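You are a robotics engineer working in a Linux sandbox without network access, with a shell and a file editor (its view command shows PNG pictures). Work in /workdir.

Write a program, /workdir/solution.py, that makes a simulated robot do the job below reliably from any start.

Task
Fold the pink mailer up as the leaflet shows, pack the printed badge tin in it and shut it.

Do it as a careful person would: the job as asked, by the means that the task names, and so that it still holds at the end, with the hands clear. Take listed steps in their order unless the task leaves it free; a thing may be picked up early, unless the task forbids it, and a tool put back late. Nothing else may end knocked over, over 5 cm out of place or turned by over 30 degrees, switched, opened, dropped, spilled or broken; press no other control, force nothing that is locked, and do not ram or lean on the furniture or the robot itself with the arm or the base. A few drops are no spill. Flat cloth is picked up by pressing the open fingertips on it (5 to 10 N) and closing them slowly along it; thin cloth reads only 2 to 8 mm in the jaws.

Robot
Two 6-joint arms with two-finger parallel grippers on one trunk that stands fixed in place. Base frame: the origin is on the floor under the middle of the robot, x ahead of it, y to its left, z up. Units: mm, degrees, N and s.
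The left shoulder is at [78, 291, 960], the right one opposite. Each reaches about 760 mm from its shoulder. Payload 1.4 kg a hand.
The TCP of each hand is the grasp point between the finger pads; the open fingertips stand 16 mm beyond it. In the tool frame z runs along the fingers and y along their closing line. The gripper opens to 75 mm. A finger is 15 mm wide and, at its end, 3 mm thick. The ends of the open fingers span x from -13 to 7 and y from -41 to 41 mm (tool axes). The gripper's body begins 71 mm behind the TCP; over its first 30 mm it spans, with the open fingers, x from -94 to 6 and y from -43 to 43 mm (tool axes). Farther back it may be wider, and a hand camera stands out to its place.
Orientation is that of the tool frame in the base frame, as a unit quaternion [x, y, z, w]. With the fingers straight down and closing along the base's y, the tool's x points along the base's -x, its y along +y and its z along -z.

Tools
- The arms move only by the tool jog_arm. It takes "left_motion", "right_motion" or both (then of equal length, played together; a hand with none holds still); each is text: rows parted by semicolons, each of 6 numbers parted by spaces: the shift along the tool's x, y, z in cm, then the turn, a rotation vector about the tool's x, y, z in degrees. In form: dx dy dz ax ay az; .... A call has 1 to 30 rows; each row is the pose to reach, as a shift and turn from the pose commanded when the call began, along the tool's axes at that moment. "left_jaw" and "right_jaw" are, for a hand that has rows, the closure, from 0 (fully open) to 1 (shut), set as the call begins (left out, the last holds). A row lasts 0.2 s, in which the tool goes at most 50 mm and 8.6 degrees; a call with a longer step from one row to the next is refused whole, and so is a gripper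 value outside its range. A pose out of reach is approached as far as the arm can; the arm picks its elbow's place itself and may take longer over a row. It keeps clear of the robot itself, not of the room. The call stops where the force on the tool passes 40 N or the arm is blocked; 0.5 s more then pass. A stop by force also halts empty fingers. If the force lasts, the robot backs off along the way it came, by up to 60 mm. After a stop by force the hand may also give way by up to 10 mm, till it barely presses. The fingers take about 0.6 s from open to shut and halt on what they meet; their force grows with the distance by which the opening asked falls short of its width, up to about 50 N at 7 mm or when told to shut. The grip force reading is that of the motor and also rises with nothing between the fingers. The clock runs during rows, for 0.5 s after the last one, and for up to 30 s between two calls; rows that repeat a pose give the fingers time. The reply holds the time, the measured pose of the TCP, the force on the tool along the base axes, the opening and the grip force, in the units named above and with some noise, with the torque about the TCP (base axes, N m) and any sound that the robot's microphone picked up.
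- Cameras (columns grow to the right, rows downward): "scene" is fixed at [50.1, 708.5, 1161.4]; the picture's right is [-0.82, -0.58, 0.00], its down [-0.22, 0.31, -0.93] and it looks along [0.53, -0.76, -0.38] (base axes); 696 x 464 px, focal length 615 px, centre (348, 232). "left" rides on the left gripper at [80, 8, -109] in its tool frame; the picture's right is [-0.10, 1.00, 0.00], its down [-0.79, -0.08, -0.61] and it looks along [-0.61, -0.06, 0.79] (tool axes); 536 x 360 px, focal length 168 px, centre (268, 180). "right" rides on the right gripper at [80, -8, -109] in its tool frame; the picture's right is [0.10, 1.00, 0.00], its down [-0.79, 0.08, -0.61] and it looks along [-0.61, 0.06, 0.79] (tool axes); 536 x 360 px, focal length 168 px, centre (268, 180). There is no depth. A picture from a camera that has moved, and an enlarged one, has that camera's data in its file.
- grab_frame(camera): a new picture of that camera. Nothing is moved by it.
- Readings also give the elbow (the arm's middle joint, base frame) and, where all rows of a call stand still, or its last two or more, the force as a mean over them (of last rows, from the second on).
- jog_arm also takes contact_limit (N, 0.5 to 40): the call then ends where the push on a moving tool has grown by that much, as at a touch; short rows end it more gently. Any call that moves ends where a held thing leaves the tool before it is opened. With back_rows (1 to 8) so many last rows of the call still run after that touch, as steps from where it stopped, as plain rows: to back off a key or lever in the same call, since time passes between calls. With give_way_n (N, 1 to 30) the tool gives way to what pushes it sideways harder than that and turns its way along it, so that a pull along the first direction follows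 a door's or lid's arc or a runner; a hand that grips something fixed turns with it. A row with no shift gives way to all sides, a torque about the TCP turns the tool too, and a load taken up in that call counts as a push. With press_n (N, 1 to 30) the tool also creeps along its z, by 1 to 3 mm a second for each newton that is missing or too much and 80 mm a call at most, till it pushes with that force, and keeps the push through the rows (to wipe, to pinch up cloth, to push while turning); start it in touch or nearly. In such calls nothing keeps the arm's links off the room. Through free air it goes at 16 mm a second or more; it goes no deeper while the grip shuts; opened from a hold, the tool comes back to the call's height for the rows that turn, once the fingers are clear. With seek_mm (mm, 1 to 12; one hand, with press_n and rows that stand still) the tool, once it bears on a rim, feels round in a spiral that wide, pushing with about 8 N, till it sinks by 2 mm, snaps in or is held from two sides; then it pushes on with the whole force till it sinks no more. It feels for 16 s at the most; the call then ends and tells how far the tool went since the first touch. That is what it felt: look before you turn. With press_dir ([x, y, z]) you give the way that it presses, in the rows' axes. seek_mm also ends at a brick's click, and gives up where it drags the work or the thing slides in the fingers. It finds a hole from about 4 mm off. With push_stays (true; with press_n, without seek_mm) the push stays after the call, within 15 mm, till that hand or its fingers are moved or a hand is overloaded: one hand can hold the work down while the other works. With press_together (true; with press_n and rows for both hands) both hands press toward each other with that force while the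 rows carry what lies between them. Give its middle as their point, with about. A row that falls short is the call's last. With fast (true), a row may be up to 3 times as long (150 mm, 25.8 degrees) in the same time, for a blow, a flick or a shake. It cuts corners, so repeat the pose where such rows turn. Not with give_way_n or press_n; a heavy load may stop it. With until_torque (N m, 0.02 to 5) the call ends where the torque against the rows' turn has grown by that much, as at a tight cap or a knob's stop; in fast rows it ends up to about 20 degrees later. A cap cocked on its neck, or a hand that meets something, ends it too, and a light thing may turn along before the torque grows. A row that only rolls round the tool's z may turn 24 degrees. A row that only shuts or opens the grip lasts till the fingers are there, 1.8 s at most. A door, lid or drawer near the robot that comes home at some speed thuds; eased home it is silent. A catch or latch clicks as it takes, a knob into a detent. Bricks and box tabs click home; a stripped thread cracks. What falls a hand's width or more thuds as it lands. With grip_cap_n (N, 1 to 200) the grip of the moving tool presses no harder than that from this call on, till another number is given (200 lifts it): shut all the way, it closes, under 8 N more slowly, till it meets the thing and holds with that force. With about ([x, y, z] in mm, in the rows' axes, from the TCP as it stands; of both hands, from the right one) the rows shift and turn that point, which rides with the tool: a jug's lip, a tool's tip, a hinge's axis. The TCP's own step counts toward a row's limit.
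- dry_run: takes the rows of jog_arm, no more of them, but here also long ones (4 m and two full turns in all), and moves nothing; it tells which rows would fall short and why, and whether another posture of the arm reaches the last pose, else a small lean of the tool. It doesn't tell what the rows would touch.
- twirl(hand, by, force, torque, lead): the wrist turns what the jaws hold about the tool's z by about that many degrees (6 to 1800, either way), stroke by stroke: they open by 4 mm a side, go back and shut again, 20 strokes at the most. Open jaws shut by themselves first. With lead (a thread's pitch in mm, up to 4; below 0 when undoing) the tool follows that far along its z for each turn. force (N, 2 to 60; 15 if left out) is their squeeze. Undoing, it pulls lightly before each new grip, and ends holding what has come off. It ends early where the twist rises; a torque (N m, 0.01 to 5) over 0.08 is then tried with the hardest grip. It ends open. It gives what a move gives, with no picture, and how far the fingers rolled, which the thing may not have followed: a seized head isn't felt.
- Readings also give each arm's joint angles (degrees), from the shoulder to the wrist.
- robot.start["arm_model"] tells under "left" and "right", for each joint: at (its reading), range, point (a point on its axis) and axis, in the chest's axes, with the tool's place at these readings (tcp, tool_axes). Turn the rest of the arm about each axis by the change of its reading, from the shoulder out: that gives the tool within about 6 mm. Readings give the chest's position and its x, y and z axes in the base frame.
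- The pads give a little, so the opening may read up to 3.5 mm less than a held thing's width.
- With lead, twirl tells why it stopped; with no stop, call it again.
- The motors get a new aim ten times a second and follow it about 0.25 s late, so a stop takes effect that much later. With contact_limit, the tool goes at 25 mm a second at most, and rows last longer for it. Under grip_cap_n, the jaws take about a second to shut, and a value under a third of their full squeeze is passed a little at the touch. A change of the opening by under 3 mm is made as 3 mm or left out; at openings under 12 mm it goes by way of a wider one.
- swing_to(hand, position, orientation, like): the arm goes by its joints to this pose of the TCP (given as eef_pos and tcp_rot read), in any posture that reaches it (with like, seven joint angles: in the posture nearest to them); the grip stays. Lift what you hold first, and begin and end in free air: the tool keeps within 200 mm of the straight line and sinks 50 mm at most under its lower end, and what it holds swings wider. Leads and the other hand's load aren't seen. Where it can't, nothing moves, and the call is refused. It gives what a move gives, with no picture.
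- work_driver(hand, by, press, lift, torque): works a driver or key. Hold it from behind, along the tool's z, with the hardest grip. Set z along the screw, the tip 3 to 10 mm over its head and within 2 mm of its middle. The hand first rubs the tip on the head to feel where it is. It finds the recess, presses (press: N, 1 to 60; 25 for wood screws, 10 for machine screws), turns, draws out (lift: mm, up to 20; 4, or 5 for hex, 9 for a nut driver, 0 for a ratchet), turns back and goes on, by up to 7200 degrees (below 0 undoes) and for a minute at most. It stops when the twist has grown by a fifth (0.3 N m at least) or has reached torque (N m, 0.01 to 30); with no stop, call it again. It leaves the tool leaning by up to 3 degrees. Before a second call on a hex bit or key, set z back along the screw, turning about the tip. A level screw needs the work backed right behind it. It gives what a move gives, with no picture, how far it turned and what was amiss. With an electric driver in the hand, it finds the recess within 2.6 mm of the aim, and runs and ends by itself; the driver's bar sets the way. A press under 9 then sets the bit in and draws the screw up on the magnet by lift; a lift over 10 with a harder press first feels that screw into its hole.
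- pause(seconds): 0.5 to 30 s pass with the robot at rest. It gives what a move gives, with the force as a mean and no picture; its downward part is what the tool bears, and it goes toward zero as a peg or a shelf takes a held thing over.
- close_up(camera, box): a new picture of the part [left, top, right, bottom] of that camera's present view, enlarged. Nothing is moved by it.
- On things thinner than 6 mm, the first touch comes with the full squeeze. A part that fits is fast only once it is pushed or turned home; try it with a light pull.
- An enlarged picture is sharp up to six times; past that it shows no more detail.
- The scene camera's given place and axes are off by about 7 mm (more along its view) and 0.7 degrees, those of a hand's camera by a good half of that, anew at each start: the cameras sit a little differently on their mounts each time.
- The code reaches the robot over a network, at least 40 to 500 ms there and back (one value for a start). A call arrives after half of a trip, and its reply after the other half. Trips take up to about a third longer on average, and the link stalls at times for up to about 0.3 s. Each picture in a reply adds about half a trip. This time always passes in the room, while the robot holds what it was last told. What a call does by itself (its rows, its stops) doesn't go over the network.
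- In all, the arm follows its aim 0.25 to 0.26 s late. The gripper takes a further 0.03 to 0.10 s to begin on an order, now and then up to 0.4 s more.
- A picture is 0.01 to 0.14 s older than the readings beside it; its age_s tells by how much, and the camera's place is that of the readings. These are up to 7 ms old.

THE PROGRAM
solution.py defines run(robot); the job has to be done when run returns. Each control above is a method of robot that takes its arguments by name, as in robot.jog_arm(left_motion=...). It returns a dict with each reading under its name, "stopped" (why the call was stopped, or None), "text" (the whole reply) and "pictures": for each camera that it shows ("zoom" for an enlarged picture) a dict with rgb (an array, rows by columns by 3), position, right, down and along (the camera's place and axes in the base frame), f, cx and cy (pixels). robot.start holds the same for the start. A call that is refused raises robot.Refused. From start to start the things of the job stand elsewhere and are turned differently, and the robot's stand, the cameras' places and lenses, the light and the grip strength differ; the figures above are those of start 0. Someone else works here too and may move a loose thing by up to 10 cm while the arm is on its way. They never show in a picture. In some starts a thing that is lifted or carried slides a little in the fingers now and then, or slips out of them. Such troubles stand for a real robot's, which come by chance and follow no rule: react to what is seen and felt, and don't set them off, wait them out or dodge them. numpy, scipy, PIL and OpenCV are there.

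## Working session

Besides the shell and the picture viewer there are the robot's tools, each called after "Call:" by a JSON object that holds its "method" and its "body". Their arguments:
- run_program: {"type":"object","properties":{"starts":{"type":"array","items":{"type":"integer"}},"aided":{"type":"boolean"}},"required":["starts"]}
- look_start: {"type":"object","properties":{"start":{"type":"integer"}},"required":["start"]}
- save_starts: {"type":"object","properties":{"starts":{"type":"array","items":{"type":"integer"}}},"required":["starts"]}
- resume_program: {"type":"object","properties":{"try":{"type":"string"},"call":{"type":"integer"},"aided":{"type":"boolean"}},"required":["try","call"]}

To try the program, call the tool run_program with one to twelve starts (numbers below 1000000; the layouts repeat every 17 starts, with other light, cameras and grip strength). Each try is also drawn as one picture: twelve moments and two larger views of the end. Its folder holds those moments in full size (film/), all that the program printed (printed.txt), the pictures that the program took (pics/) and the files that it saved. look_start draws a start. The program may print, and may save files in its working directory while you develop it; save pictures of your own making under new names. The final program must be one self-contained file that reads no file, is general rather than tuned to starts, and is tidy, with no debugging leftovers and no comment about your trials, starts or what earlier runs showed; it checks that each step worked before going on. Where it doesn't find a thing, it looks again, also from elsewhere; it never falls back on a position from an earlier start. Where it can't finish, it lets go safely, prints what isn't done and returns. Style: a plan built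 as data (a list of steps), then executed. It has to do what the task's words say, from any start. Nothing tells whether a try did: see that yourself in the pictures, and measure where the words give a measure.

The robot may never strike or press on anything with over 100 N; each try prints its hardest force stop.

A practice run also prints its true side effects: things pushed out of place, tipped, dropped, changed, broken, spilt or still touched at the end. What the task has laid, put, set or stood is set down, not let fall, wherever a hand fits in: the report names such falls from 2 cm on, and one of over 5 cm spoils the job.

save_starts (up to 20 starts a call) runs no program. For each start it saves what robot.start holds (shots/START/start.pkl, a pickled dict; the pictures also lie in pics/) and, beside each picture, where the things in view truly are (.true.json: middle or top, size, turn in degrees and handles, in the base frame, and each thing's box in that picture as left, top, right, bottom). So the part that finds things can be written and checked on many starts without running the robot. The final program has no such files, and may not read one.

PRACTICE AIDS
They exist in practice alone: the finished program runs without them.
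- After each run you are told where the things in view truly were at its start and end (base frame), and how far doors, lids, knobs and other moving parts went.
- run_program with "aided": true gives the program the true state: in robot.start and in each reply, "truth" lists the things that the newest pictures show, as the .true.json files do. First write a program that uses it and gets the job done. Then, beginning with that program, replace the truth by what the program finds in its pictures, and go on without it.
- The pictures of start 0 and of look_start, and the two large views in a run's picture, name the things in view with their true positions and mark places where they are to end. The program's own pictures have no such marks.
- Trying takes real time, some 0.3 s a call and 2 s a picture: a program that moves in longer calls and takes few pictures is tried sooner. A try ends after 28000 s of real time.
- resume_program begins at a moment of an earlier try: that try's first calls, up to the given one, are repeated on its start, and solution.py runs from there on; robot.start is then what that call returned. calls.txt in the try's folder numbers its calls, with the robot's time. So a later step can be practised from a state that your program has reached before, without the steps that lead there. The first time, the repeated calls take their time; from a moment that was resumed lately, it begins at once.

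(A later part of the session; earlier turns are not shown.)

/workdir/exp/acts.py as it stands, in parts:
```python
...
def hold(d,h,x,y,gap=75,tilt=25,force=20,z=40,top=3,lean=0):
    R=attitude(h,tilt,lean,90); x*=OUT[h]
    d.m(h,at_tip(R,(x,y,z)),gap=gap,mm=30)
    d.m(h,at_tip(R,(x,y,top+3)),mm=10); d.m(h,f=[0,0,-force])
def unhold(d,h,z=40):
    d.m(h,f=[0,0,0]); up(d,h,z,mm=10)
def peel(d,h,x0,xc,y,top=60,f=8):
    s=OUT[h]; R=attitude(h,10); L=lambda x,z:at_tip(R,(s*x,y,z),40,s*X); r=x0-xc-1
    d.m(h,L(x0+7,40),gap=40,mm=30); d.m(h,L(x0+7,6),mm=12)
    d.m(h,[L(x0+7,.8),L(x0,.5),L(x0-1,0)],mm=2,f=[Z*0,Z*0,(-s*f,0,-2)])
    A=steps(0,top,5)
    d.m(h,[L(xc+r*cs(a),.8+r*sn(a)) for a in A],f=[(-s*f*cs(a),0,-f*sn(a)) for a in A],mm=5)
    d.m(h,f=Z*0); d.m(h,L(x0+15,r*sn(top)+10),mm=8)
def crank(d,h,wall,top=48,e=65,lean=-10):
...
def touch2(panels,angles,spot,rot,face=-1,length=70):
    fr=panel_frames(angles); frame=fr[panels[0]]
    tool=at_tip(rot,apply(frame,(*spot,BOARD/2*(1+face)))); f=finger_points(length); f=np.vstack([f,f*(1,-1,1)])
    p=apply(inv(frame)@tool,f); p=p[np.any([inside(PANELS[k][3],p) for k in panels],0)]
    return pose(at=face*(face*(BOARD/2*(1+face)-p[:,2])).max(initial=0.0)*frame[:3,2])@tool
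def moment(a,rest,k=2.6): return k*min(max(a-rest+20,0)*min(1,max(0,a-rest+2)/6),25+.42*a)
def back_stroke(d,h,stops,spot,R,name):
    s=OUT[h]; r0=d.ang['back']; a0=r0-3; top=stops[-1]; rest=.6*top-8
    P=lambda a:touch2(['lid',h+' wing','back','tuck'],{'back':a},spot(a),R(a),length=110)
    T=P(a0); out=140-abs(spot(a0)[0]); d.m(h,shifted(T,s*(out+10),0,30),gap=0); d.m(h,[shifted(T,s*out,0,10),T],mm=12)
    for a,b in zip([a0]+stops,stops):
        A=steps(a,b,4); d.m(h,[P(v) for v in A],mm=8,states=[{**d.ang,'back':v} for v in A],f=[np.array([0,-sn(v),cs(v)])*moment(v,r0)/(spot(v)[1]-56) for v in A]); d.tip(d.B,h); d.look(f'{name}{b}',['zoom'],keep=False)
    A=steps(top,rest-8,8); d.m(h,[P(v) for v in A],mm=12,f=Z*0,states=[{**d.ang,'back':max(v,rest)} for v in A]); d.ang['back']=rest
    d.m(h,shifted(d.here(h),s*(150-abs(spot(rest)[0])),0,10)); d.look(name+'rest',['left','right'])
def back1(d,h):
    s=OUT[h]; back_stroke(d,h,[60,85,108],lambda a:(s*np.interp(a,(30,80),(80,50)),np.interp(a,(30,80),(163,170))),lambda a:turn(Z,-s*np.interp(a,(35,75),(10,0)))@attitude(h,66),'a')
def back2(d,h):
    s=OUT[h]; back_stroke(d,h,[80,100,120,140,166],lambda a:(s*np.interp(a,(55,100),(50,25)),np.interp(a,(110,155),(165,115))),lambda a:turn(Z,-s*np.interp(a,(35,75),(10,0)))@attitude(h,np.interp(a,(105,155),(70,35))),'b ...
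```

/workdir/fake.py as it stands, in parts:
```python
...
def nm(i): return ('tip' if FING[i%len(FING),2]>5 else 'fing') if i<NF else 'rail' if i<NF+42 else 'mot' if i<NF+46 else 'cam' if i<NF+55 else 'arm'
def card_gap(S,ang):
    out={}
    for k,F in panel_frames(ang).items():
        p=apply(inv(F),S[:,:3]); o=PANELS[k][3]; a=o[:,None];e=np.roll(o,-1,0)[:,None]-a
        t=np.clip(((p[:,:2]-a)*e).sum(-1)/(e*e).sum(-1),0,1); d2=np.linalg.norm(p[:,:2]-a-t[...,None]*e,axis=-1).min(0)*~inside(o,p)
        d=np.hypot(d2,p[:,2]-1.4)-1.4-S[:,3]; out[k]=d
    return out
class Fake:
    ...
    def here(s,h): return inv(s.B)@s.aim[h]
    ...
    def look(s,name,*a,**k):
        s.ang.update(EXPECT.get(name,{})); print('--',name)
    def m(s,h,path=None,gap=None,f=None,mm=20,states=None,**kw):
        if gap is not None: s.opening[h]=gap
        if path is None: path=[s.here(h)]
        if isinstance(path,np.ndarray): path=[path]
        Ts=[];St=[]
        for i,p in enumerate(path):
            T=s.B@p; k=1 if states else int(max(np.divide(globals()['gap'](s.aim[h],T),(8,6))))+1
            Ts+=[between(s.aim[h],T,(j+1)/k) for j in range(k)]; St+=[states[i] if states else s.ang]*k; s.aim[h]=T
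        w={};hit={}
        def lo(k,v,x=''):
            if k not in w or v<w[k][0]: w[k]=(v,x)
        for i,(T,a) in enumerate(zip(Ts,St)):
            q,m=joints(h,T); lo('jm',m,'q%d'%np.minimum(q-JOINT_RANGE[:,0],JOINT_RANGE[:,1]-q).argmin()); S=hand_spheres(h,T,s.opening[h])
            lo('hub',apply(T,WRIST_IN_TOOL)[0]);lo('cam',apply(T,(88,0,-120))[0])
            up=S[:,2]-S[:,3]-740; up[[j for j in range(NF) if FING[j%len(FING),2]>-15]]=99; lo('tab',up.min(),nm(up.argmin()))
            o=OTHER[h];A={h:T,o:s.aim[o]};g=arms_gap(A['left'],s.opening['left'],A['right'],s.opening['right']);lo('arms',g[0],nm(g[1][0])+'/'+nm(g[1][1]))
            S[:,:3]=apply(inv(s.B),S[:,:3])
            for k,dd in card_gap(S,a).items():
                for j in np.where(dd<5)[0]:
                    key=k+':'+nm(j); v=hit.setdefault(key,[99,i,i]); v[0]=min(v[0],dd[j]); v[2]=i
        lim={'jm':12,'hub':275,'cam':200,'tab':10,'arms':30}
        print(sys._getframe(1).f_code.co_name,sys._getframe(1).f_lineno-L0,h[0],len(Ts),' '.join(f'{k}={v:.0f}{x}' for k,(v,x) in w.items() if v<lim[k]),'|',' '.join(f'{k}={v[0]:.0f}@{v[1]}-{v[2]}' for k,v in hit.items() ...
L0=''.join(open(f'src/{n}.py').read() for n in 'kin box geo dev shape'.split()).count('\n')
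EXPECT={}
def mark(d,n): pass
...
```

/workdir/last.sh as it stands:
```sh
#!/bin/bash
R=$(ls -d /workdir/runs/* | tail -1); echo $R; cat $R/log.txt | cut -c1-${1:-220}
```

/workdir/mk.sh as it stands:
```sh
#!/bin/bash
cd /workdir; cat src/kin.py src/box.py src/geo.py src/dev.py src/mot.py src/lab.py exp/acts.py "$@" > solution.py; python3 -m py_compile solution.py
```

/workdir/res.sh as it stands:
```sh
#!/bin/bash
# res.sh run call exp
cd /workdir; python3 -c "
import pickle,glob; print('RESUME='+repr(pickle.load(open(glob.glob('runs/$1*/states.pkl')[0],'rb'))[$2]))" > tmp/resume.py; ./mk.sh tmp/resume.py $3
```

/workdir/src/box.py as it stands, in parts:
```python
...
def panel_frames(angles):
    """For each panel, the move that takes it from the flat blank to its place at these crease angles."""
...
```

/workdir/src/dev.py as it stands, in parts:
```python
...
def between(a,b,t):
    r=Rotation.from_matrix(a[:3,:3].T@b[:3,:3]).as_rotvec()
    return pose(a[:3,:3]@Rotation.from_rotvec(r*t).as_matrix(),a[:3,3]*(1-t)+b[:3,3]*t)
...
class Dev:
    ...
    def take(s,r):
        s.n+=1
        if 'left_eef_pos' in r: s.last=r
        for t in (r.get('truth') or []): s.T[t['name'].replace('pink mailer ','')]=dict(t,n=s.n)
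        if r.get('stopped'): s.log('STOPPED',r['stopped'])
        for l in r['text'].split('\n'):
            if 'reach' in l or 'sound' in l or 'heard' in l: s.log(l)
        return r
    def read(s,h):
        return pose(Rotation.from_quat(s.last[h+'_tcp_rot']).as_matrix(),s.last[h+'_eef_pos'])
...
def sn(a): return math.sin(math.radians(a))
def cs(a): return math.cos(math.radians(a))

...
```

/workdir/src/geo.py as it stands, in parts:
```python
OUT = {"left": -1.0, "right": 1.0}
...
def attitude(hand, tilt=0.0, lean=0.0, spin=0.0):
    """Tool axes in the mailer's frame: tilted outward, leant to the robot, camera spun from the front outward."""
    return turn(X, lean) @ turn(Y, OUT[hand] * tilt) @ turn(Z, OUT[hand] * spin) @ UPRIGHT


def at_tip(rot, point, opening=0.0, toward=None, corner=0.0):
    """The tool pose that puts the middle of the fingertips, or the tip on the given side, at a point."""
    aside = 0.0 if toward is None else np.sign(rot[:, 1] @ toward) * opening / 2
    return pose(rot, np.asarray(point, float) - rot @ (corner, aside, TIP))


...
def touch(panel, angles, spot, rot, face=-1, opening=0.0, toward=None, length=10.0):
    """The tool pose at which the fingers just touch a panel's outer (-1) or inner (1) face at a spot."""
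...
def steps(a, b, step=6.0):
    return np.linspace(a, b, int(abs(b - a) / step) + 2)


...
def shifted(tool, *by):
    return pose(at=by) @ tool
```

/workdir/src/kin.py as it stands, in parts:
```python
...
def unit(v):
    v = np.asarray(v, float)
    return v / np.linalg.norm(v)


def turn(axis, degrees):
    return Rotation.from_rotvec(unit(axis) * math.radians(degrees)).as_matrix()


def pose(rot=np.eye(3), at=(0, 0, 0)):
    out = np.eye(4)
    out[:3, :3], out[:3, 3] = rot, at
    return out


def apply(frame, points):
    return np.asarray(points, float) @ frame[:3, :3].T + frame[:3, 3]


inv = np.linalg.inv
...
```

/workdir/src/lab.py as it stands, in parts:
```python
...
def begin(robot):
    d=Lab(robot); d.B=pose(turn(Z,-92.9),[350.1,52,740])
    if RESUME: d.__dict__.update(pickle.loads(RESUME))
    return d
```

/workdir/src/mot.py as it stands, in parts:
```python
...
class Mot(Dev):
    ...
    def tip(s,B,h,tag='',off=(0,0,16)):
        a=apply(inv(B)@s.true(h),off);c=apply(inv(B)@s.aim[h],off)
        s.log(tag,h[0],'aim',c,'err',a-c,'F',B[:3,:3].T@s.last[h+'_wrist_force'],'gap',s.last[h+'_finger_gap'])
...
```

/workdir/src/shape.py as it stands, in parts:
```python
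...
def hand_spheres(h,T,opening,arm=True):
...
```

```bash
cd /workdir && ./last.sh
```

```text
/workdir/runs/029_start10
[6] start BOX [350.3  52. ] -92.8 z 741.0 tilt 0 
[14] peeled BOX [350.3  52. ] -93.0 z 741.0 tilt 0 lbe=23
[18] pinched l aim [-102.7   80.    28.6] err [-0.9 -0.9 -0.6] F [-2.1 -3.4  1.9] gap 2.1
[19] top l aim [-102.7   42.4   34.4] err [-0.9  0.2 -1.3] F [-0.2  2.6  3.5] gap 2.1
[20] backtop BOX [350.3  52. ] -93.0 z 741.0 tilt 0 back=63 lbe=65
[25] brest BOX [350.3  52. ] -93.0 z 741.0 tilt 0 back=28 lbe=36
[26] MARK cranked
[29]  l aim [-62.  139.9  81.1] err [-2.4 -1.6 -1.7] F [-3.   4.8 -2.3] gap 0.0
[30] a60 BOX [350.3  51.9] -93.0 z 741.0 tilt 0 back=56 lid=6 lbe=36 lw=7
[31]  l aim [-50.   77.1 113.5] err [-2.1 -0.9 -2.8] F [-2.3  5.3 -1.2] gap 0.0
[32] a85 BOX [350.3  51.9] -93.0 z 741.0 tilt 0 back=81 lid=8 lbe=36 lw=2
[33]  l aim [-50.   28.7 111.7] err [-4.3 21.1  2.3] F [-1.8  7.5 -0.3] gap 0.0
[34] a108 BOX [347.2  53.8] -91.2 z 741.0 tilt 0 back=94 lid=2 tuck=-10 lbe=36 lw=1
[38] arest BOX [346.8  53.7] -90.9 z 741.0 tilt 0 back=46 lid=1 tuck=-1 lbe=36 lw=1
[44] MARK held
[47]  l aim [-36.1  90.3 105.6] err [-4.6  2.7  3.5] F [-4.1  6.7 -1.7] gap 0.0
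[48] b80 BOX [348.1  53. ] -91.5 z 758.0 tilt 8 back=75 lid=2 tuck=-1 lbe=36 lw=6 rfe=5 rbe=-5 ro=5 rt=4
[49]  l aim [-25.   45.1 109.6] err [-2.2  1.5 -0.9] F [-2.6  5.7 -1.1] gap 0.0
[50] b100 BOX [347.9  54.2] -91.3 z 750.0 tilt 5 back=100 lid=5 tuck=-1 lbe=36 lw=3 lo=-5 rfe=5 rbe=-7 ro=5 rt=2
[51]  l aim [-25.   14.2  89.4] err [-1.1  0.8  0.2] F [-1.5  3.5 -0.9] gap 0.0
[52] b120 BOX [323.9  61.7] -82.1 z 745.0 tilt 2 back=104 lid=7 tuck=-1 lbe=36 lw=1 lo=-8 rfe=2 rbe=-1 rw=-1 ro=2 rt=1
[53]  l aim [-25.    2.9  54.5] err [-9.6  2.3 -4.7] F [-3.5 -0.9  4.7] gap 0.0
[54] b140 BOX [302.   62.4] -74.1 z 744.0 tilt 1 back=101 lid=2 tuck=-1 lbe=35 lw=2 lo=-6 lt=2 rfe=1 rbe=-1 rw=-1 ro=1
[55]  l aim [-25.    0.7  19.3] err [-23.1   6.    6.2] F [-13.    2.2  16.4] gap 0.0
[56] b166 BOX [301.9  61.5] -73.9 z 742.0 tilt 0 back=96 lid=10 tuck=-1 lbe=34 lw=7 lo=-2 lt=2 rfe=1 rbe=-1 rw=-1
[60] brest BOX [301.7  61.6] -73.9 z 742.0 tilt 0 back=55 lid=1 tuck=-1 lbe=34 lw=1 rfe=1 rbe=-1 rw=-1
[61] MARK backup
```

```bash
cd /workdir && python3 - <<'EOF'
s=open('exp/acts.py').read()
s=s.replace("k=2.6","k=3.6").replace("[60,85,108]","[60,100]").replace("[80,100,120,140,166],lambda a:(s*np.interp(a,(55,100),(50,25)),np.interp(a,(110,155),(165,115)))","[80,100,120,140,166],lambda a:(s*np.interp(a,(55,100),(55,25)),np.interp(a,(50,85,110,155),(180,168,160,115)))")
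open('exp/acts.py','w').write(s)
s=open('fake.py').read()
s=s.replace("""            S[:,:3]=apply(inv(s.B),S[:,:3])
""","""            S[:,:3]=apply(inv(s.B),S[:,:3])
            if states:
                S2=hand_spheres(o,s.aim[o],s.opening[o]); S2[:,:3]=apply(inv(s.B),S2[:,:3])
                for k,dd in card_gap(S2,a).items():
                    for j in np.where(dd<5)[0]:
                        key='OTHER '+k+':'+nm(j); v=hit.setdefault(key,[99,i,i]); v[0]=min(v[0],dd[j]); v[2]=i
""")
s=s.replace("        print(sys._getframe(1)","        if any(v<lim[k] for k,(v,x) in w.items()) or any(v[0]<SHOW and (not k.endswith(':tip') or (not states and f is None and mm>12)) for k,v in hit.items()): print(sys._getframe(1)").replace("EXPECT={}","EXPECT={};SHOW=5").replace("; print('--',name)","")
open('fake.py','w').write(s)
EOF
cat > exp/e10.py <<'EOF'
def run(robot):
    d=begin(robot)
    d.m('left',at_tip(attitude('left',10),(-150,80,120)),gap=40,mm=40)
    hold(d,'right',65,-20,gap=60,tilt=42,force=24); d.look('start')
    peel(d,'left',143,90,78,top=65,f=7); d.look('peeled')
    crank(d,'left','back',top=62,lean=-14,e=55); d.look('brest'); mark(d,'cranked')
    back1(d,'left')
    unhold(d,'right'); hold(d,'right',170,0,gap=72,tilt=35,force=28); mark(d,'held')
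    back2(d,'left'); mark(d,'backup')
EOF
python3 fake.py "
EXPECT.update({'peeled':{'left back ear':25},'brest':{'back':28,'left back ear':30}})
exec(open('exp/e10.py').read()); begin=lambda r:Fake(place(350,52,-93)); run(0)" | cut -c1-200; ./mk.sh exp/e10.py
```

```text
crank 20 l 5 jm=9q3 | 
crank 20 l 6 jm=11q3 | 
crank 22 l 17  | left back ear:fing=-1@0-16
crank 23 l 7  | left back ear:fing=-1@0-6
crank 24 l 1  | left back ear:tip=5@0-0 left back ear:fing=2@0-0
crank 24 l 8  | left back ear:fing=3@0-0
back_stroke 37 l 11 tab=5rail | 
back_stroke 39 l 10 tab=5rail | left wing:fing=1@0-9
back_stroke 39 l 12  | left wing:fing=0@0-11 lid:fing=0@5-11
back_stroke 40 l 9  | lid:fing=0@0-3 left wing:fing=0@0-6
back_stroke 37 l 6 jm=9q3 | 
back_stroke 37 l 14 jm=10q3 | 
back_stroke 39 l 9  | left wing:fing=1@0-8 lid:fing=3@7-8 left wing:rail=3@7-8
back_stroke 39 l 7  | lid:fing=-0@0-6 left wing:fing=-0@0-6 left wing:rail=-0@0-6
back_stroke 39 l 7  | lid:fing=1@0-6 left wing:fing=2@0-2 left wing:rail=0@0-4
back_stroke 39 l 7  | lid:fing=3@0-4
back_stroke 40 l 12  | lid:fing=1@4-10 left wing:rail=0@7-10 left wing:fing=1@8-10
back_stroke 41 l 15 jm=6q3 | 
```

Call:
{"method": "run_program", "body": {"starts": [10], "aided": true}}

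```text
start 10: the program ran to its end; ended at 123 s after 59 calls; force stops 0; side effects: shop mailer right inner is still touched; picture: runs/030_start10/film.png
truly, at the start (base frame, mm): pink mailer middle [350.0, 52.0, 741.0], turned -93.0 degrees; printed badge tin middle [387.0, -255.0, 752.0], turned 137.0 degrees; pink mailer inside top [354.0, 52.0, 743.0], turned -93.0 degrees; pink mailer front wall middle [267.0, 56.0, 741.0], turned to 0.0 degrees (shut 90.0, open 0.0); pink mailer right inner wall middle [341.0, -127.0, 741.0], turned to 0.0 degrees (shut 90.0, open 0.0); pink mailer left outer wall middle [356.0, 172.0, 741.0], turned to -0.0 degrees (shut 90.0, open 0.0); pink mailer left front ear middle [274.0, 171.0, 741.0], turned to -0.0 degrees (shut 90.0, open 0.0); pink mailer right wall top middle [343.0, -98.0, 741.0], turned to 0.0 degrees (shut 90.0, open 0.0); pink mailer back wall middle [433.0, 48.0, 741.0], turned to -0.0 degrees (shut 90.0, open 0.0); pink mailer left wall top middle [357.0, 202.0, 741.0], turned to 0.0 degrees (shut 90.0, open 0.0); pink mailer right outer wall middle [344.0, -68.0, 741.0], turned to -0.0 degrees (shut 90.0, open 0.0); pink mailer left back ear middle [437.0, 163.0, 741.0], turned to 0.0 degrees (shut 90.0, open 0.0); pink mailer right front ear middle [263.0, -58.0, 741.0], turned to -0.0 degrees (shut 90.0, open 0.0); pink mailer left inner wall middle [359.0, 231.0, 741.0], turned to 0.0 degrees (shut 90.0, open 0.0); pink mailer right back ear middle [426.0, -66.0, 741.0], turned to 0.0 degrees (shut 90.0, open 0.0); pink mailer lid middle [514.0, 44.0, 741.0], turned to -0.0 degrees (shut 90.0, open 0.0)
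truly, at the end (base frame, mm): pink mailer middle [350.0, 53.0, 742.0], turned -93.0 degrees; printed badge tin middle [387.0, -255.0, 752.0], turned 137.0 degrees; pink mailer inside top [354.0, 53.0, 743.0], turned -93.0 degrees; pink mailer right inner wall middle [341.0, -126.0, 741.0], turned to 0.3 degrees (shut 90.0, open 0.0); pink mailer right wall top middle [343.0, -96.0, 741.0], turned to -0.3 degrees (shut 90.0, open 0.0); pink mailer right outer wall middle [344.0, -67.0, 742.0], turned to -0.0 degrees (shut 90.0, open 0.0); pink mailer left lid wing middle [396.0, 152.0, 847.0], turned to 1.4 degrees (shut 90.0, open 0.0); pink mailer right back ear middle [406.0, -64.0, 766.0], turned to -7.5 degrees (shut 90.0, open 0.0); pink mailer right front ear middle [263.0, -57.0, 742.0], turned to 1.4 degrees (shut 90.0, open 0.0); pink mailer left back ear middle [415.0, 165.0, 767.0], turned to -3.1 degrees (shut 90.0, open 0.0); pink mailer right lid wing middle [387.0, -50.0, 847.0], turned to 0.0 degrees (shut 90.0, open 0.0); pink mailer left inner wall middle [358.0, 232.0, 743.0], turned to 1.4 degrees (shut 90.0, open 0.0); pink mailer left wall top middle [357.0, 203.0, 742.0], turned to 1.4 degrees (shut 90.0, open 0.0); pink mailer left outer wall middle [355.0, 173.0, 742.0], turned to 0.0 degrees (shut 90.0, open 0.0); pink mailer lid middle [392.0, 51.0, 846.0], turned to 22.9 degrees (shut 90.0, open 0.0); pink mailer tuck flap middle [367.0, 52.0, 920.0], turned to -1.4 degrees (shut 90.0, open 0.0)
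truly, parts that move: pink mailer front wall turns from 90 (shut) to 0 (open) degrees: 0 at the start, 0 to 0 on the way, 0 at the end; pink mailer right inner wall turns from 90 (shut) to 0 (open) degrees: 0 at the start, 0 to 0.3 on the way, 0.3 at the end; pink mailer left outer wall turns from 90 (shut) to 0 (open) degrees: -0 at the start, -6.9 to 0.1 on the way, 0 at the end; pink mailer left front ear turns from 90 (shut) to 0 (open) degrees: -0 at the start, -0 to -0 on the way, 0 at the end; pink mailer right wall top turns from 90 (shut) to 0 (open) degrees: 0 at the start, -0.3 to 0 on the way, -0.3 at the end; pink mailer back wall turns from 90 (shut) to 0 (open) degrees: -0 at the start, -0 to 145.3 on the way, 86.1 at the end; pink mailer left wall top turns from 90 (shut) to 0 (open) degrees: 0 at the start, 0 to 1.4 on the way, 1.4 at the end; pink mailer right outer wall turns from 90 (shut) to 0 (open) degrees: -0 at the start, -0 to 1.5 on the way, -0 at the end
```

```bash
cd /workdir && ./last.sh
```

```text
/workdir/runs/030_start10
[6] start BOX [350.4  53. ] -92.9 z 742.0 tilt 0 
[14] peeled BOX [350.6  52. ] -93.3 z 741.0 tilt 0 lbe=22
[18] pinched l aim [-107.2   80.    26. ] err [-0.8 -1.3 -1.7] F [-1.5 -2.4  1. ] gap 2.1
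[19] top l aim [-107.2   45.8   33.7] err [-1.5 -1.  -2.3] F [-0.4 -0.6  3.9] gap 2.1
[20] backtop BOX [349.6  52.9] -92.6 z 741.0 tilt 0 back=61 lbe=55
[25] brest BOX [349.6  52.9] -92.6 z 741.0 tilt 0 back=27 lbe=30
[26] MARK cranked
[29]  l aim [-62.  139.9  81.1] err [-2.  -2.5 -0.2] F [-3.1  7.4 -2.1] gap 0.0
[30] a60 BOX [350.   52.3] -92.9 z 741.0 tilt 0 back=56 lid=6 lbe=30 lw=9 ro=1
[31]  l aim [-50.   44.3 114.5] err [-0.9  2.9 -1.1] F [-2.6  7.7 -1.4] gap 0.0
[32] a100 BOX [349.7  52.5] -92.7 z 742.0 tilt 0 back=95 lid=8 lbe=30 lw=1
[36] arest BOX [349.6  52.4] -92.7 z 741.0 tilt 0 back=46 lid=1 lbe=30 lw=1
[42] MARK held
[45]  l aim [-38.3  90.3 110.4] err [-0.2 -4.   0.6] F [-2.7  5.  -1.9] gap 0.0
[46] b80 BOX [349.8  53. ] -92.8 z 744.0 tilt 2 back=79 lid=4 lbe=30 lw=1 rfe=1 ro=2
[47]  l aim [-25.   45.5 107.8] err [-1.1 -1.3  0.1] F [-2.6  4.9 -0.8] gap 0.0
[48] b100 BOX [349.7  53. ] -92.8 z 743.0 tilt 1 back=99 lid=6 lbe=30 lw=1 lo=-3 lt=1 rfe=1 ro=1
[49]  l aim [-25.   16.1  86.1] err [ 0.4 -6.9  1.2] F [-1.3  7.5 -2.2] gap 0.0
[50] b120 BOX [349.7  53.1] -92.7 z 744.0 tilt 2 back=121 lid=8 lbe=14 lw=1 lo=-7 rfe=1 rbe=-1 ro=2
[51]  l aim [-25.    4.2  53.4] err [  0.1 -12.5   0.6] F [-1.5  0.8  3.7] gap 0.0
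[52] b140 BOX [349.6  53.1] -92.7 z 742.0 tilt 0 back=139 lid=14 lbe=-5 lw=1 rfe=1 rbe=-5
[53]  l aim [-25.    0.7  19.3] err [  0.8 -15.5   7.5] F [-2.2  1.  10.3] gap 0.0
[54] b166 BOX [349.7  53.2] -92.7 z 741.0 tilt 0 back=145 lid=46 tuck=-2 lbe=-20 lw=1 rfe=1 rbe=-19
[58] brest BOX [349.8  53. ] -92.8 z 742.0 tilt 0 lid=23 tuck=-1 lbe=-3 lw=1 lt=1 li=1 rfe=1 rbe=-8
[59] MARK backup
```

```bash
cd /workdir && python3 - <<'EOF'
s=open('exp/acts.py').read()
s=s.replace("np.interp(a,(50,85,110,155),(180,168,160,115))","np.interp(a,(50,85,98,130,150),(180,168,162,113,104))")
s=s.replace("f=[np.array([0,-sn(v),cs(v)])*moment(v,r0)","f=[(np.array([0,-sn(v),cs(v)])-np.interp(v,(92,102,140,160),(0,.75,.6,.1))*np.array([0,cs(v),sn(v)]))*moment(v,r0)")
s=s.replace("25+.42*a)","25+.42*a)+np.interp(a,(130,140),(0,150))").replace("np.interp(a,(105,155),(70,35))","np.interp(a,(100,140),(70,30))").replace("[80,100,120,140,166]","[100,120,135,150,166]")
open('exp/acts.py','w').write(s)
EOF
cat > exp/e11.py <<'EOF'
def run(robot):
    d=begin(robot)
    back2(d,'left'); mark(d,'backup')
EOF
./res.sh 030 42 exp/e11.py; sed -n 40,44p runs/030_start10/calls.txt | cut -c1-100
```

```text
40 83.0 s jog_arm
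41 86.8 s jog_arm
42 88.2 s pause
43 89.7 s jog_arm
44 92.7 s jog_arm
```

Call:
{"method": "resume_program", "body": {"try": "030_start10", "call": 42, "aided": true}}

```text
start 10: the program ran to its end; ended at 124 s after 17 calls; force stops 0; side effects: shop mailer right inner is still touched; picture: runs/031_start10/film.png
truly, at the start (base frame, mm): pink mailer middle [350.0, 52.0, 741.0], turned -93.0 degrees; printed badge tin middle [387.0, -255.0, 752.0], turned 137.0 degrees; pink mailer inside top [354.0, 52.0, 743.0], turned -93.0 degrees; pink mailer front wall middle [267.0, 56.0, 741.0], turned to 0.0 degrees (shut 90.0, open 0.0); pink mailer right inner wall middle [341.0, -127.0, 741.0], turned to 0.0 degrees (shut 90.0, open 0.0); pink mailer left outer wall middle [356.0, 172.0, 741.0], turned to -0.0 degrees (shut 90.0, open 0.0); pink mailer left front ear middle [274.0, 171.0, 741.0], turned to -0.0 degrees (shut 90.0, open 0.0); pink mailer right wall top middle [343.0, -98.0, 741.0], turned to 0.0 degrees (shut 90.0, open 0.0); pink mailer back wall middle [433.0, 48.0, 741.0], turned to -0.0 degrees (shut 90.0, open 0.0); pink mailer left wall top middle [357.0, 202.0, 741.0], turned to 0.0 degrees (shut 90.0, open 0.0); pink mailer right outer wall middle [344.0, -68.0, 741.0], turned to -0.0 degrees (shut 90.0, open 0.0); pink mailer left back ear middle [437.0, 163.0, 741.0], turned to 0.0 degrees (shut 90.0, open 0.0); pink mailer right front ear middle [263.0, -58.0, 741.0], turned to -0.0 degrees (shut 90.0, open 0.0); pink mailer left inner wall middle [359.0, 231.0, 741.0], turned to 0.0 degrees (shut 90.0, open 0.0); pink mailer right back ear middle [426.0, -66.0, 741.0], turned to 0.0 degrees (shut 90.0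, open 0.0); pink mailer lid middle [514.0, 44.0, 741.0], turned to -0.0 degrees (shut 90.0, open 0.0)
truly, at the end (base frame, mm): pink mailer middle [350.0, 53.0, 742.0], turned -93.0 degrees; printed badge tin middle [387.0, -255.0, 752.0], turned 137.0 degrees; pink mailer inside top [354.0, 53.0, 743.0], turned -93.0 degrees; pink mailer right inner wall middle [341.0, -126.0, 741.0], turned to 0.3 degrees (shut 90.0, open 0.0); pink mailer right wall top middle [343.0, -96.0, 741.0], turned to -0.3 degrees (shut 90.0, open 0.0); pink mailer right outer wall middle [344.0, -67.0, 742.0], turned to 0.0 degrees (shut 90.0, open 0.0); pink mailer left lid wing middle [416.0, 151.0, 851.0], turned to 1.4 degrees (shut 90.0, open 0.0); pink mailer right back ear middle [408.0, -64.0, 766.0], turned to -12.6 degrees (shut 90.0, open 0.0); pink mailer right front ear middle [263.0, -57.0, 742.0], turned to 1.4 degrees (shut 90.0, open 0.0); pink mailer left back ear middle [415.0, 165.0, 767.0], turned to -5.2 degrees (shut 90.0, open 0.0); pink mailer right lid wing middle [407.0, -51.0, 851.0], turned to 0.0 degrees (shut 90.0, open 0.0); pink mailer left inner wall middle [358.0, 232.0, 743.0], turned to 1.3 degrees (shut 90.0, open 0.0); pink mailer left wall top middle [357.0, 203.0, 742.0], turned to 1.3 degrees (shut 90.0, open 0.0); pink mailer left outer wall middle [355.0, 173.0, 742.0], turned to 0.0 degrees (shut 90.0, open 0.0); pink mailer lid middle [412.0, 50.0, 849.0], turned to 1.5 degrees (shut 90.0, open 0.0); pink mailer tuck flap middle [415.0, 50.0, 927.0], turned to -0.0 degrees (shut 90.0, open 0.0)
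truly, parts that move: pink mailer front wall turns from 90 (shut) to 0 (open) degrees: 0 at the start, 0 to 0 on the way, 0 at the end; pink mailer right inner wall turns from 90 (shut) to 0 (open) degrees: 0 at the start, 0 to 0.3 on the way, 0.3 at the end; pink mailer left outer wall turns from 90 (shut) to 0 (open) degrees: -0 at the start, -6.3 to 0.1 on the way, 0 at the end; pink mailer left front ear turns from 90 (shut) to 0 (open) degrees: -0 at the start, -0 to -0 on the way, 0 at the end; pink mailer right wall top turns from 90 (shut) to 0 (open) degrees: 0 at the start, -0.3 to 0 on the way, -0.3 at the end; pink mailer back wall turns from 90 (shut) to 0 (open) degrees: -0 at the start, -0 to 148.6 on the way, 86.3 at the end; pink mailer left wall top turns from 90 (shut) to 0 (open) degrees: 0 at the start, 0 to 2.9 on the way, 1.3 at the end; pink mailer right outer wall turns from 90 (shut) to 0 (open) degrees: -0 at the start, -0 to 1.5 on the way, 0 at the end
```

```bash
cd /workdir && ./last.sh
```

```text
/workdir/runs/031_start10
[45]  l aim [-25.   46.2 103.6] err [-0.9 -0.3 -3.3] F [-0.9  3.9 -0.4] gap 0.0
[46] b100 BOX [349.7  53. ] -92.8 z 743.0 tilt 1 back=99 lid=6 lbe=30 lw=1 lo=-3 lt=1 rfe=1 ro=1
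[47]  l aim [-25.   26.9  67.2] err [-2.8  2.5 -2.5] F [-0.6  4.   1.8] gap 0.0
[48] b120 BOX [349.7  53.1] -92.7 z 744.0 tilt 1 back=119 lid=5 lbe=14 lw=1 lo=-6 lt=3 rfe=1 rbe=-1 ro=1
[49]  l aim [-25.   22.6  44.3] err [-7.3  1.7 -7.1] F [-2.8  0.4  4.8] gap 0.0
[50] b135 BOX [349.7  53.1] -92.7 z 741.0 tilt 0 back=137 lid=2 lbe=-3 lw=1 lt=1 rfe=1 rbe=-3
[51]  l aim [-25.   18.   29.6] err [-4.7  3.9  2.8] F [-3.6  2.  13.6] gap 0.0
[52] b150 BOX [349.7  53.2] -92.7 z 741.0 tilt 0 back=143 lid=2 lbe=-13 lw=1 lt=1 rfe=1 rbe=-12
[53]  l aim [-25.   11.3  16.5] err [ 8.2  7.5 11. ] F [-0.   3.1 14.7] gap 0.0
[54] b166 BOX [349.6  53.2] -92.7 z 741.0 tilt 0 back=149 lid=2 lbe=-28 lw=1 rfe=1 rbe=-28
[58] brest BOX [349.8  53. ] -92.8 z 742.0 tilt 0 lid=2 lbe=-5 lw=1 lt=1 li=1 rfe=1 rbe=-13
[59] MARK backup
```

```bash
cd /workdir && cat > exp/e11.py <<'EOF'
def run(robot):
    d=begin(robot); h='left'; s=-1
    R=lambda a:attitude(h,np.interp(a,(100,140),(65,30)))
    spot=lambda a:(s*np.interp(a,(90,130),(60,25)),np.interp(a,(80,130),(125,102)))
    P=lambda a:touch2(['lid',h+' wing','back','tuck'],{'back':a},spot(a),R(a),length=110)
    d.m(h,[shifted(P(72),-90,0,20),P(72)])
    for F,T in ((10,20),(22,0),(30,0)):
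        A=steps(75,160,5); d.m(h,[P(v) for v in A],mm=8,f=[np.array([0,-sn(v),cs(v)])*np.interp(v,(85,130,160),(1,6,F)) for v in A]); d.tip(d.B,h); d.look(f'F{F}',['zoom'],keep=False)
        if T: d.take(robot.pause(seconds=T)); d.look(f'F{F}t',['zoom'],keep=False)
        A=steps(150,75,8); d.m(h,[P(v) for v in A],mm=12,f=Z*0); d.look(f'R{F}',['zoom'],keep=False)
EOF
./res.sh 031 59 exp/e11.py
```

```text
(no output)
```

Call:
{"method": "resume_program", "body": {"try": "031_start10", "call": 59, "aided": true}}

```text
start 10: the program ran to its end; ended at 187 s after 15 calls; force stops 0; side effects: shop mailer right inner is still touched; picture: runs/032_start10/film.png
truly, at the start (base frame, mm): pink mailer middle [350.0, 52.0, 741.0], turned -93.0 degrees; printed badge tin middle [387.0, -255.0, 752.0], turned 137.0 degrees; pink mailer inside top [354.0, 52.0, 743.0], turned -93.0 degrees; pink mailer front wall middle [267.0, 56.0, 741.0], turned to 0.0 degrees (shut 90.0, open 0.0); pink mailer right inner wall middle [341.0, -127.0, 741.0], turned to 0.0 degrees (shut 90.0, open 0.0); pink mailer left outer wall middle [356.0, 172.0, 741.0], turned to -0.0 degrees (shut 90.0, open 0.0); pink mailer left front ear middle [274.0, 171.0, 741.0], turned to -0.0 degrees (shut 90.0, open 0.0); pink mailer right wall top middle [343.0, -98.0, 741.0], turned to 0.0 degrees (shut 90.0, open 0.0); pink mailer back wall middle [433.0, 48.0, 741.0], turned to -0.0 degrees (shut 90.0, open 0.0); pink mailer left wall top middle [357.0, 202.0, 741.0], turned to 0.0 degrees (shut 90.0, open 0.0); pink mailer right outer wall middle [344.0, -68.0, 741.0], turned to -0.0 degrees (shut 90.0, open 0.0); pink mailer left back ear middle [437.0,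 163.0, 741.0], turned to 0.0 degrees (shut 90.0, open 0.0); pink mailer right front ear middle [263.0, -58.0, 741.0], turned to -0.0 degrees (shut 90.0, open 0.0); pink mailer left inner wall middle [359.0, 231.0, 741.0], turned to 0.0 degrees (shut 90.0, open 0.0); pink mailer right back ear middle [426.0, -66.0, 741.0], turned to 0.0 degrees (shut 90.0, open 0.0); pink mailer lid middle [514.0, 44.0, 741.0], turned to -0.0 degrees (shut 90.0, open 0.0)
truly, at the end (base frame, mm): pink mailer middle [349.0, 53.0, 742.0], turned -92.0 degrees; printed badge tin middle [387.0, -255.0, 752.0], turned 137.0 degrees; pink mailer inside top [353.0, 53.0, 743.0], turned -92.0 degrees; pink mailer right inner wall middle [341.0, -126.0, 741.0], turned to 0.4 degrees (shut 90.0, open 0.0); pink mailer right wall top middle [342.0, -96.0, 741.0], turned to -0.2 degrees (shut 90.0, open 0.0); pink mailer left back ear middle [422.0, 158.0, 769.0], turned to -45.1 degrees (shut 90.0, open 0.0); pink mailer right outer wall middle [344.0, -67.0, 742.0], turned to -0.1 degrees (shut 90.0, open 0.0); pink mailer left lid wing middle [388.0, 153.0, 848.0], turned to 1.4 degrees (shut 90.0, open 0.0); pink mailer back wall middle [400.0, 51.0, 768.0], turned to 100.5 degrees (shut 90.0, open 0.0); pink mailer right back ear middle [413.0, -57.0, 770.0], turned to -45.1 degrees (shut 90.0, open 0.0); pink mailer lid middle [384.0, 52.0, 847.0], turned to 1.4 degrees (shut 90.0, open 0.0); pink mailer right front ear middle [262.0, -58.0, 742.0], turned to 1.4 degrees (shut 90.0, open 0.0); pink mailer left outer wall middle [354.0, 173.0, 742.0], turned to 0.1 degrees (shut 90.0, open 0.0); pink mailer right lid wing middle [380.0, -49.0, 849.0], turned to 0.0 degrees (shut 90.0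, open 0.0); pink mailer left wall top middle [355.0, 203.0, 742.0], turned to 1.2 degrees (shut 90.0, open 0.0); pink mailer left inner wall middle [356.0, 232.0, 743.0], turned to 1.3 degrees (shut 90.0, open 0.0)
truly, parts that move: pink mailer front wall turns from 90 (shut) to 0 (open) degrees: 0 at the start, 0 to 0 on the way, 0 at the end; pink mailer right inner wall turns from 90 (shut) to 0 (open) degrees: 0 at the start, 0 to 0.5 on the way, 0.4 at the end; pink mailer left outer wall turns from 90 (shut) to 0 (open) degrees: -0 at the start, -6.3 to 0.1 on the way, 0.1 at the end; pink mailer left front ear turns from 90 (shut) to 0 (open) degrees: -0 at the start, -0 to 0.1 on the way, 0.1 at the end; pink mailer right wall top turns from 90 (shut) to 0 (open) degrees: 0 at the start, -0.3 to 0 on the way, -0.2 at the end; pink mailer back wall turns from 90 (shut) to 0 (open) degrees: -0 at the start, -0 to 163.8 on the way, 100.5 at the end; pink mailer left wall top turns from 90 (shut) to 0 (open) degrees: 0 at the start, 0 to 2.9 on the way, 1.2 at the end; pink mailer right outer wall turns from 90 (shut) to 0 (open) degrees: -0 at the start, -0.5 to 1.5 on the way, -0.1 at the end
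```

```bash
cd /workdir && ./last.sh
```

```text
/workdir/runs/032_start10
[61]  l aim [-25.   15.2  21. ] err [-3.  -2.   9.6] F [-3.8  6.  15.9] gap 0.0
[62] F10 BOX [349.7  53.2] -92.7 z 741.0 tilt 0 back=149 lid=8 lbe=-28 lw=1 lt=1 rfe=1 rbe=-28
[64] F10t BOX [349.6  53.2] -92.6 z 741.0 tilt 0 back=162 lid=6 lbe=-77 lw=1 lt=1 rfe=1 rbe=-77
[66] R10 BOX [349.5  53.1] -92.6 z 742.0 tilt 0 back=99 lid=1 lbe=-44 lw=1 lt=1 rfe=1 rbe=-44
[67]  l aim [-25.   15.2  21. ] err [-10.  -21.   -6.5] F [-0.8  7.9 23. ] gap 0.0
[68] F22 BOX [349.4  53.2] -92.6 z 741.0 tilt 0 back=163 lid=13 lbe=-79 lw=1 lt=1 rfe=1 rbe=-79
[70] R22 BOX [349.5  53.1] -92.6 z 742.0 tilt 0 back=100 lid=1 lbe=-45 lw=1 lt=1 li=1 rfe=1 rbe=-45
[71]  l aim [-25.   15.2  21. ] err [-12.1 -29.8 -10.8] F [-0.7 10.4 28.6] gap 0.0
[72] F30 BOX [348.7  53.3] -92.5 z 741.0 tilt 0 back=164 lid=15 lbe=-79 lw=1 rfe=1 rbe=-79
[74] R30 BOX [348.7  53.2] -92.5 z 742.0 tilt 0 back=100 lid=1 lbe=-45 lw=1 lt=1 li=1 rfe=1 rbe=-45
```

```bash
cd /workdir && cat >> exp/acts.py <<'EOF'
def slide(d,h,target,x=10,force=10):
    hold(d,h,x,-5,gap=72,tilt=20,force=force); G=d.here(h); B0=d.B
    way=B0[:3,:3].T@(target[:3,3]-B0[:3,3]); way=unit(way)*force*.35
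    d.m(h,[inv(B0)@between(B0,target,t)@G for t in np.linspace(0,1,8)],f=way-Z*force,mm=10)
    d.m(h,f=-Z*force); unhold(d,h); d.look('slid')
def front_over(d,h,top=156,x=25):
    s=OUT[h]; r0=d.ang['front']; R=lambda a:attitude(h,40,np.interp(a,(30,90),(10,0)),90)
    r=lambda a:np.interp(a,(60,120),(52.8,46))
    def P(a):
        if a>=100: return touch('front',{'front':a},(s*x,-56.5-r(a)),R(a),length=30)
        e=apply(panel_frames({'front':a})['front'],(s*x,-109.3,0)); return at_tip(R(a),e+(0,-2,-min(7,e[2]-5)))
    T=P(r0); d.m(h,shifted(T,0,-8,50),gap=0); d.m(h,[shifted(T,0,-8,0),T],mm=8)
    stops=[45,90,120,top]
    for a,b in zip([r0]+stops,stops):
        A=steps(a,b,4); d.m(h,[P(v) for v in A],mm=5,states=[{**d.ang,'front':v} for v in A],f=[(np.array([0,sn(v),cs(v)])-np.interp(v,(20,70,130,160),(1.2,.3,.3,0))*np.array([0,-cs(v),sn(v)]))*moment(v+3,r0)/50 for v in A]); d.tip(d.B,h); d.look(f'f{b}',[h],keep=False)
    A=steps(top,80,8); d.m(h,[P(v) for v in A],mm=12,f=Z*0,states=[{**d.ang,'front':max(v,88)} for v in A]); d.ang['front']=88
    d.m(h,shifted(d.here(h),0,-5,50)); d.look('frest')
EOF
cat > exp/e11.py <<'EOF'
def run(robot):
    d=begin(robot)
    unhold(d,'right'); d.m('left',[at_tip(attitude('left',50),(-170,20,110)),at_tip(attitude('left',10),(-190,-20,100))])
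    slide(d,'right',pose(turn(Z,-90),[410,30,740]))
    hold(d,'right',35,10,gap=20,tilt=40,force=26)
    peel(d,'left',143,90,-78,top=65,f=7); d.look('peeled')
    crank(d,'left','front',top=42,lean=12,e=58); d.look('frest'); mark(d,'cranked')
    d.m('left',at_tip(attitude('left',30,0,45),(-100,-100,90)))
    front_over(d,'left'); mark(d,'frontup')
EOF
python3 fake.py "
EXPECT.update({'peeled':{'left front ear':25},'frest':{'front':16,'left front ear':30}})
exec(open('exp/e11.py').read()); d=Fake(place(410,30,-90),{'back':86}); d.aim['left']=d.B@at_tip(attitude('left',60),(-170,70,110)); d.aim['right']=d.B@at_tip(attitude('right',35,0,90),(170,0,5));slide=lambda *a:0; begin=lambda r:d; run(0)" | cut -c1-200;./res.sh 031 59 exp/e11.py
```

```text
hold 6 r 5  | tuck:arm=-7@0-4 lid:arm=3@4-4
hold 6 r 1  | lid:arm=3@0-0 tuck:arm=-7@0-0
crank 21 l 2  | OTHER lid:arm=3@0-1 OTHER tuck:arm=-7@0-1
crank 22 l 12  | OTHER lid:arm=3@0-11 OTHER tuck:arm=-7@0-11 left front ear:fing=-1@0-11
crank 23 l 5  | OTHER lid:arm=3@0-4 OTHER tuck:arm=-7@0-4 left front ear:fing=-1@0-4
crank 24 l 1  | left front ear:tip=2@0-0 left front ear:fing=-0@0-0
crank 24 l 7  | left front ear:fing=3@0-0
front_over 57 l 11 hub=263 | 
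front_over 57 l 9 hub=263 | front:fing=-1@7-8
front_over 60 l 9 hub=271 | OTHER lid:arm=3@0-8 OTHER tuck:arm=-7@0-8 front:fing=-1@0-8
front_over 60 l 13  | OTHER lid:arm=3@0-12 OTHER tuck:arm=-7@0-12 front:fing=-2@0-12
front_over 60 l 9  | OTHER lid:arm=3@0-8 OTHER tuck:arm=-7@0-8 front:fing=-2@0-8
front_over 60 l 11 arms=20fing/fing | OTHER lid:arm=3@0-10 OTHER tuck:arm=-7@0-10 front:fing=3@0-3 OTHER front:fing=1@4-10
front_over 61 l 11 arms=20fing/fing | OTHER front:fing=1@0-2 OTHER lid:arm=3@0-10 OTHER tuck:arm=-7@0-10 front:fing=-2@3-9
```

```bash
cd /workdir && sed -i "s/hold(d,'right',35,10,gap=20,tilt=40,force=26)/hold(d,'right',45,17,gap=13,tilt=38,force=26,lean=7)/" exp/e11.py && ./res.sh 031 59 exp/e11.py
```

```text
(no output)
```

Call:
{"method": "resume_program", "body": {"try": "031_start10", "call": 59, "aided": true}}

```text
start 10: the program ran to its end; ended at 223 s after 51 calls; force stops 0; side effects: shop mailer is still touched; picture: runs/033_start10/film.png
truly, at the start (base frame, mm): pink mailer middle [350.0, 52.0, 741.0], turned -93.0 degrees; printed badge tin middle [387.0, -255.0, 752.0], turned 137.0 degrees; pink mailer inside top [354.0, 52.0, 743.0], turned -93.0 degrees; pink mailer front wall middle [267.0, 56.0, 741.0], turned to 0.0 degrees (shut 90.0, open 0.0); pink mailer right inner wall middle [341.0, -127.0, 741.0], turned to 0.0 degrees (shut 90.0, open 0.0); pink mailer left outer wall middle [356.0, 172.0, 741.0], turned to -0.0 degrees (shut 90.0, open 0.0); pink mailer left front ear middle [274.0, 171.0, 741.0], turned to -0.0 degrees (shut 90.0, open 0.0); pink mailer right wall top middle [343.0, -98.0, 741.0], turned to 0.0 degrees (shut 90.0, open 0.0); pink mailer back wall middle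 [433.0, 48.0, 741.0], turned to -0.0 degrees (shut 90.0, open 0.0); pink mailer left wall top middle [357.0, 202.0, 741.0], turned to 0.0 degrees (shut 90.0, open 0.0); pink mailer right outer wall middle [344.0, -68.0, 741.0], turned to -0.0 degrees (shut 90.0, open 0.0); pink mailer left back ear middle [437.0, 163.0, 741.0], turned to 0.0 degrees (shut 90.0, open 0.0); pink mailer right front ear middle [263.0, -58.0, 741.0], turned to -0.0 degrees (shut 90.0, open 0.0); pink mailer left inner wall middle [359.0, 231.0, 741.0], turned to 0.0 degrees (shut 90.0, open 0.0); pink mailer right back ear middle [426.0, -66.0, 741.0], turned to 0.0 degrees (shut 90.0, open 0.0); pink mailer lid middle [514.0, 44.0, 741.0], turned to -0.0 degrees (shut 90.0, open 0.0)
truly, at the end (base frame, mm): pink mailer middle [394.0, 40.0, 741.0], turned -89.0 degrees; printed badge tin middle [387.0, -255.0, 752.0], turned 137.0 degrees; pink mailer inside top [398.0, 40.0, 743.0], turned -89.0 degrees; pink mailer right outer wall middle [396.0, -80.0, 742.0], turned to 0.0 degrees (shut 90.0, open 0.0); pink mailer back wall middle [456.0, 41.0, 767.0], turned to 76.6 degrees (shut 90.0, open 0.0); pink mailer right back ear middle [463.0, -72.0, 765.0], turned to -12.6 degrees (shut 90.0, open 0.0); pink mailer front wall middle [322.0, 39.0, 763.0], turned to 54.9 degrees (shut 90.0, open 0.0); pink mailer right wall top middle [396.0, -110.0, 742.0], turned to -0.3 degrees (shut 90.0, open 0.0); pink mailer right front ear middle [325.0, -76.0, 762.0], turned to 1.2 degrees (shut 90.0, open 0.0); pink mailer left front ear middle [331.0, 150.0, 769.0], turned to 30.0 degrees (shut 90.0, open 0.0); pink mailer right lid wing middle [477.0, -59.0, 848.0], turned to 0.0 degrees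 (shut 90.0, open 0.0); pink mailer lid middle [475.0, 42.0, 847.0], turned to 0.4 degrees (shut 90.0, open 0.0); pink mailer right inner wall middle [397.0, -139.0, 742.0], turned to 0.3 degrees (shut 90.0, open 0.0); pink mailer left outer wall middle [391.0, 160.0, 741.0], turned to -0.0 degrees (shut 90.0, open 0.0); pink mailer left lid wing middle [473.0, 143.0, 848.0], turned to 1.4 degrees (shut 90.0, open 0.0); pink mailer left wall top middle [391.0, 190.0, 742.0], turned to 1.1 degrees (shut 90.0, open 0.0)
truly, parts that move: pink mailer front wall turns from 90 (shut) to 0 (open) degrees: 0 at the start, 0 to 95.1 on the way, 54.9 at the end; pink mailer right inner wall turns from 90 (shut) to 0 (open) degrees: 0 at the start, 0 to 0.3 on the way, 0.3 at the end; pink mailer left outer wall turns from 90 (shut) to 0 (open) degrees: -0 at the start, -0.1 to -0 on the way, -0 at the end; pink mailer left front ear turns from 90 (shut) to 0 (open) degrees: -0 at the start, -0 to 57.8 on the way, 30 at the end; pink mailer right wall top turns from 90 (shut) to 0 (open) degrees: 0 at the start, -0.3 to 0 on the way, -0.3 at the end; pink mailer back wall turns from 90 (shut) to 0 (open) degrees: -0 at the start, -0 to 86.3 on the way, 76.6 at the end; pink mailer left wall top turns from 90 (shut) to 0 (open) degrees: 0 at the start, 0 to 1.3 on the way, 1.1 at the end; pink mailer right outer wall turns from 90 (shut) to 0 (open) degrees: -0 at the start, -0 to 0.1 on the way, 0 at the end
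```

```bash
cd /workdir && ./last.sh
```

```text
/workdir/runs/033_start10
[71] slid BOX [392.4  40. ] -89.0 z 741.0 tilt 0 back=77 lbe=-5 lt=1 li=1 rfe=1 rbe=-13
[82] peeled BOX [393.2  40.4] -88.8 z 741.0 tilt 0 back=77 lfe=24 lt=1 li=1 rfe=1 rbe=-13
[86] pinched l aim [-105.9  -80.    26.8] err [-0.6 -0.7 -0.5] F [-2.  -2.4  2.5] gap 2.1
[87] top l aim [-105.9  -56.9   36. ] err [-0.6 -0.8  1.7] F [ 1.5 -6.   2.4] gap 2.1
[88] fronttop BOX [393.2  40.4] -88.8 z 741.0 tilt 0 front=42 back=77 lfe=58 lbe=-5 lt=1 li=1 rfe=1 rbe=-13
[93] frest BOX [393.2  40.4] -88.8 z 741.0 tilt 0 front=19 back=77 lfe=32 lt=1 li=1 rfe=1 rbe=-13
[94] MARK cranked
[98]  l aim [-25.  -96.8  30.7] err [-0.9  0.5 -1.9] F [ 1.5 -6.3 -4.2] gap 0.0
[99] f45 BOX [393.2  40.4] -88.8 z 741.0 tilt 0 front=42 back=77 lfe=32 lbe=-5 lt=1 rfe=1 rbe=-13
[100]  l aim [-25.  -59.9  47.2] err [-1.2  5.8 -0.1] F [-0.7 -8.3  1.5] gap 0.0
[101] f90 BOX [393.3  40.3] -88.9 z 741.0 tilt 0 front=94 back=77 lfe=31 lbe=-5 lt=1 rfe=1 rbe=-13
[102]  l aim [-25.  -37.7  43.7] err [ -2.7 -15.8   3.4] F [-2.3 -9.4  9.8] gap 0.0
[103] f120 BOX [393.4  40.4] -89.0 z 741.0 tilt 0 front=95 back=77 lfe=31 lbe=-5 lt=1 rfe=1 rbe=-13
[104]  l aim [-25.  -16.8  25.3] err [ -2.4 -41.2  10.7] F [ -3.9 -12.6  24.6] gap 0.0
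[105] f156 BOX [393.5  40.4] -89.0 z 741.0 tilt 0 front=95 back=77 lfe=30 lbe=-5 lt=1 rfe=1 rbe=-13
[109] frest BOX [393.5  40.4] -89.0 z 741.0 tilt 0 front=55 back=77 lfe=30 lw=1 lt=1 rfe=1 rbe=-13
[110] MARK frontup
```

```bash
cd /workdir
sed -i 's/R=lambda a:attitude(h,40,np.interp(a,(30,90),(10,0)),90)/R=lambda a:attitude(h,44,np.interp(a,(30,90),(10,0)),90)/; s/(20,70,130,160),(1.2,.3,.3,0))\*np.array(\[0,-cs(v),sn(v)\]))\*moment(v+3,r0)\/50/(20,70,90,120,160),(1.2,.3,0,0,0))*np.array([0,-cs(v),sn(v)]))*(.85*moment(v+3,r0)+np.interp(v,(92,98,115,125),(0,90,90,0)))\/50/; s/stops=\[45,90,120,top\]/stops=[90,110,130,top]/' exp/acts.py
cat > exp/e11.py <<'EOF'
def run(robot):
    d=begin(robot)
    unhold(d,'right',20); hold(d,'right',80,17,gap=13,tilt=40,force=26,lean=7,z=20)
    d.m('left',at_tip(attitude('left',30,0,45),(-100,-100,90)))
    front_over(d,'left',x=-24); mark(d,'frontup')
EOF
./res.sh 033 94 exp/e11.py
```

```text
(no output)
```

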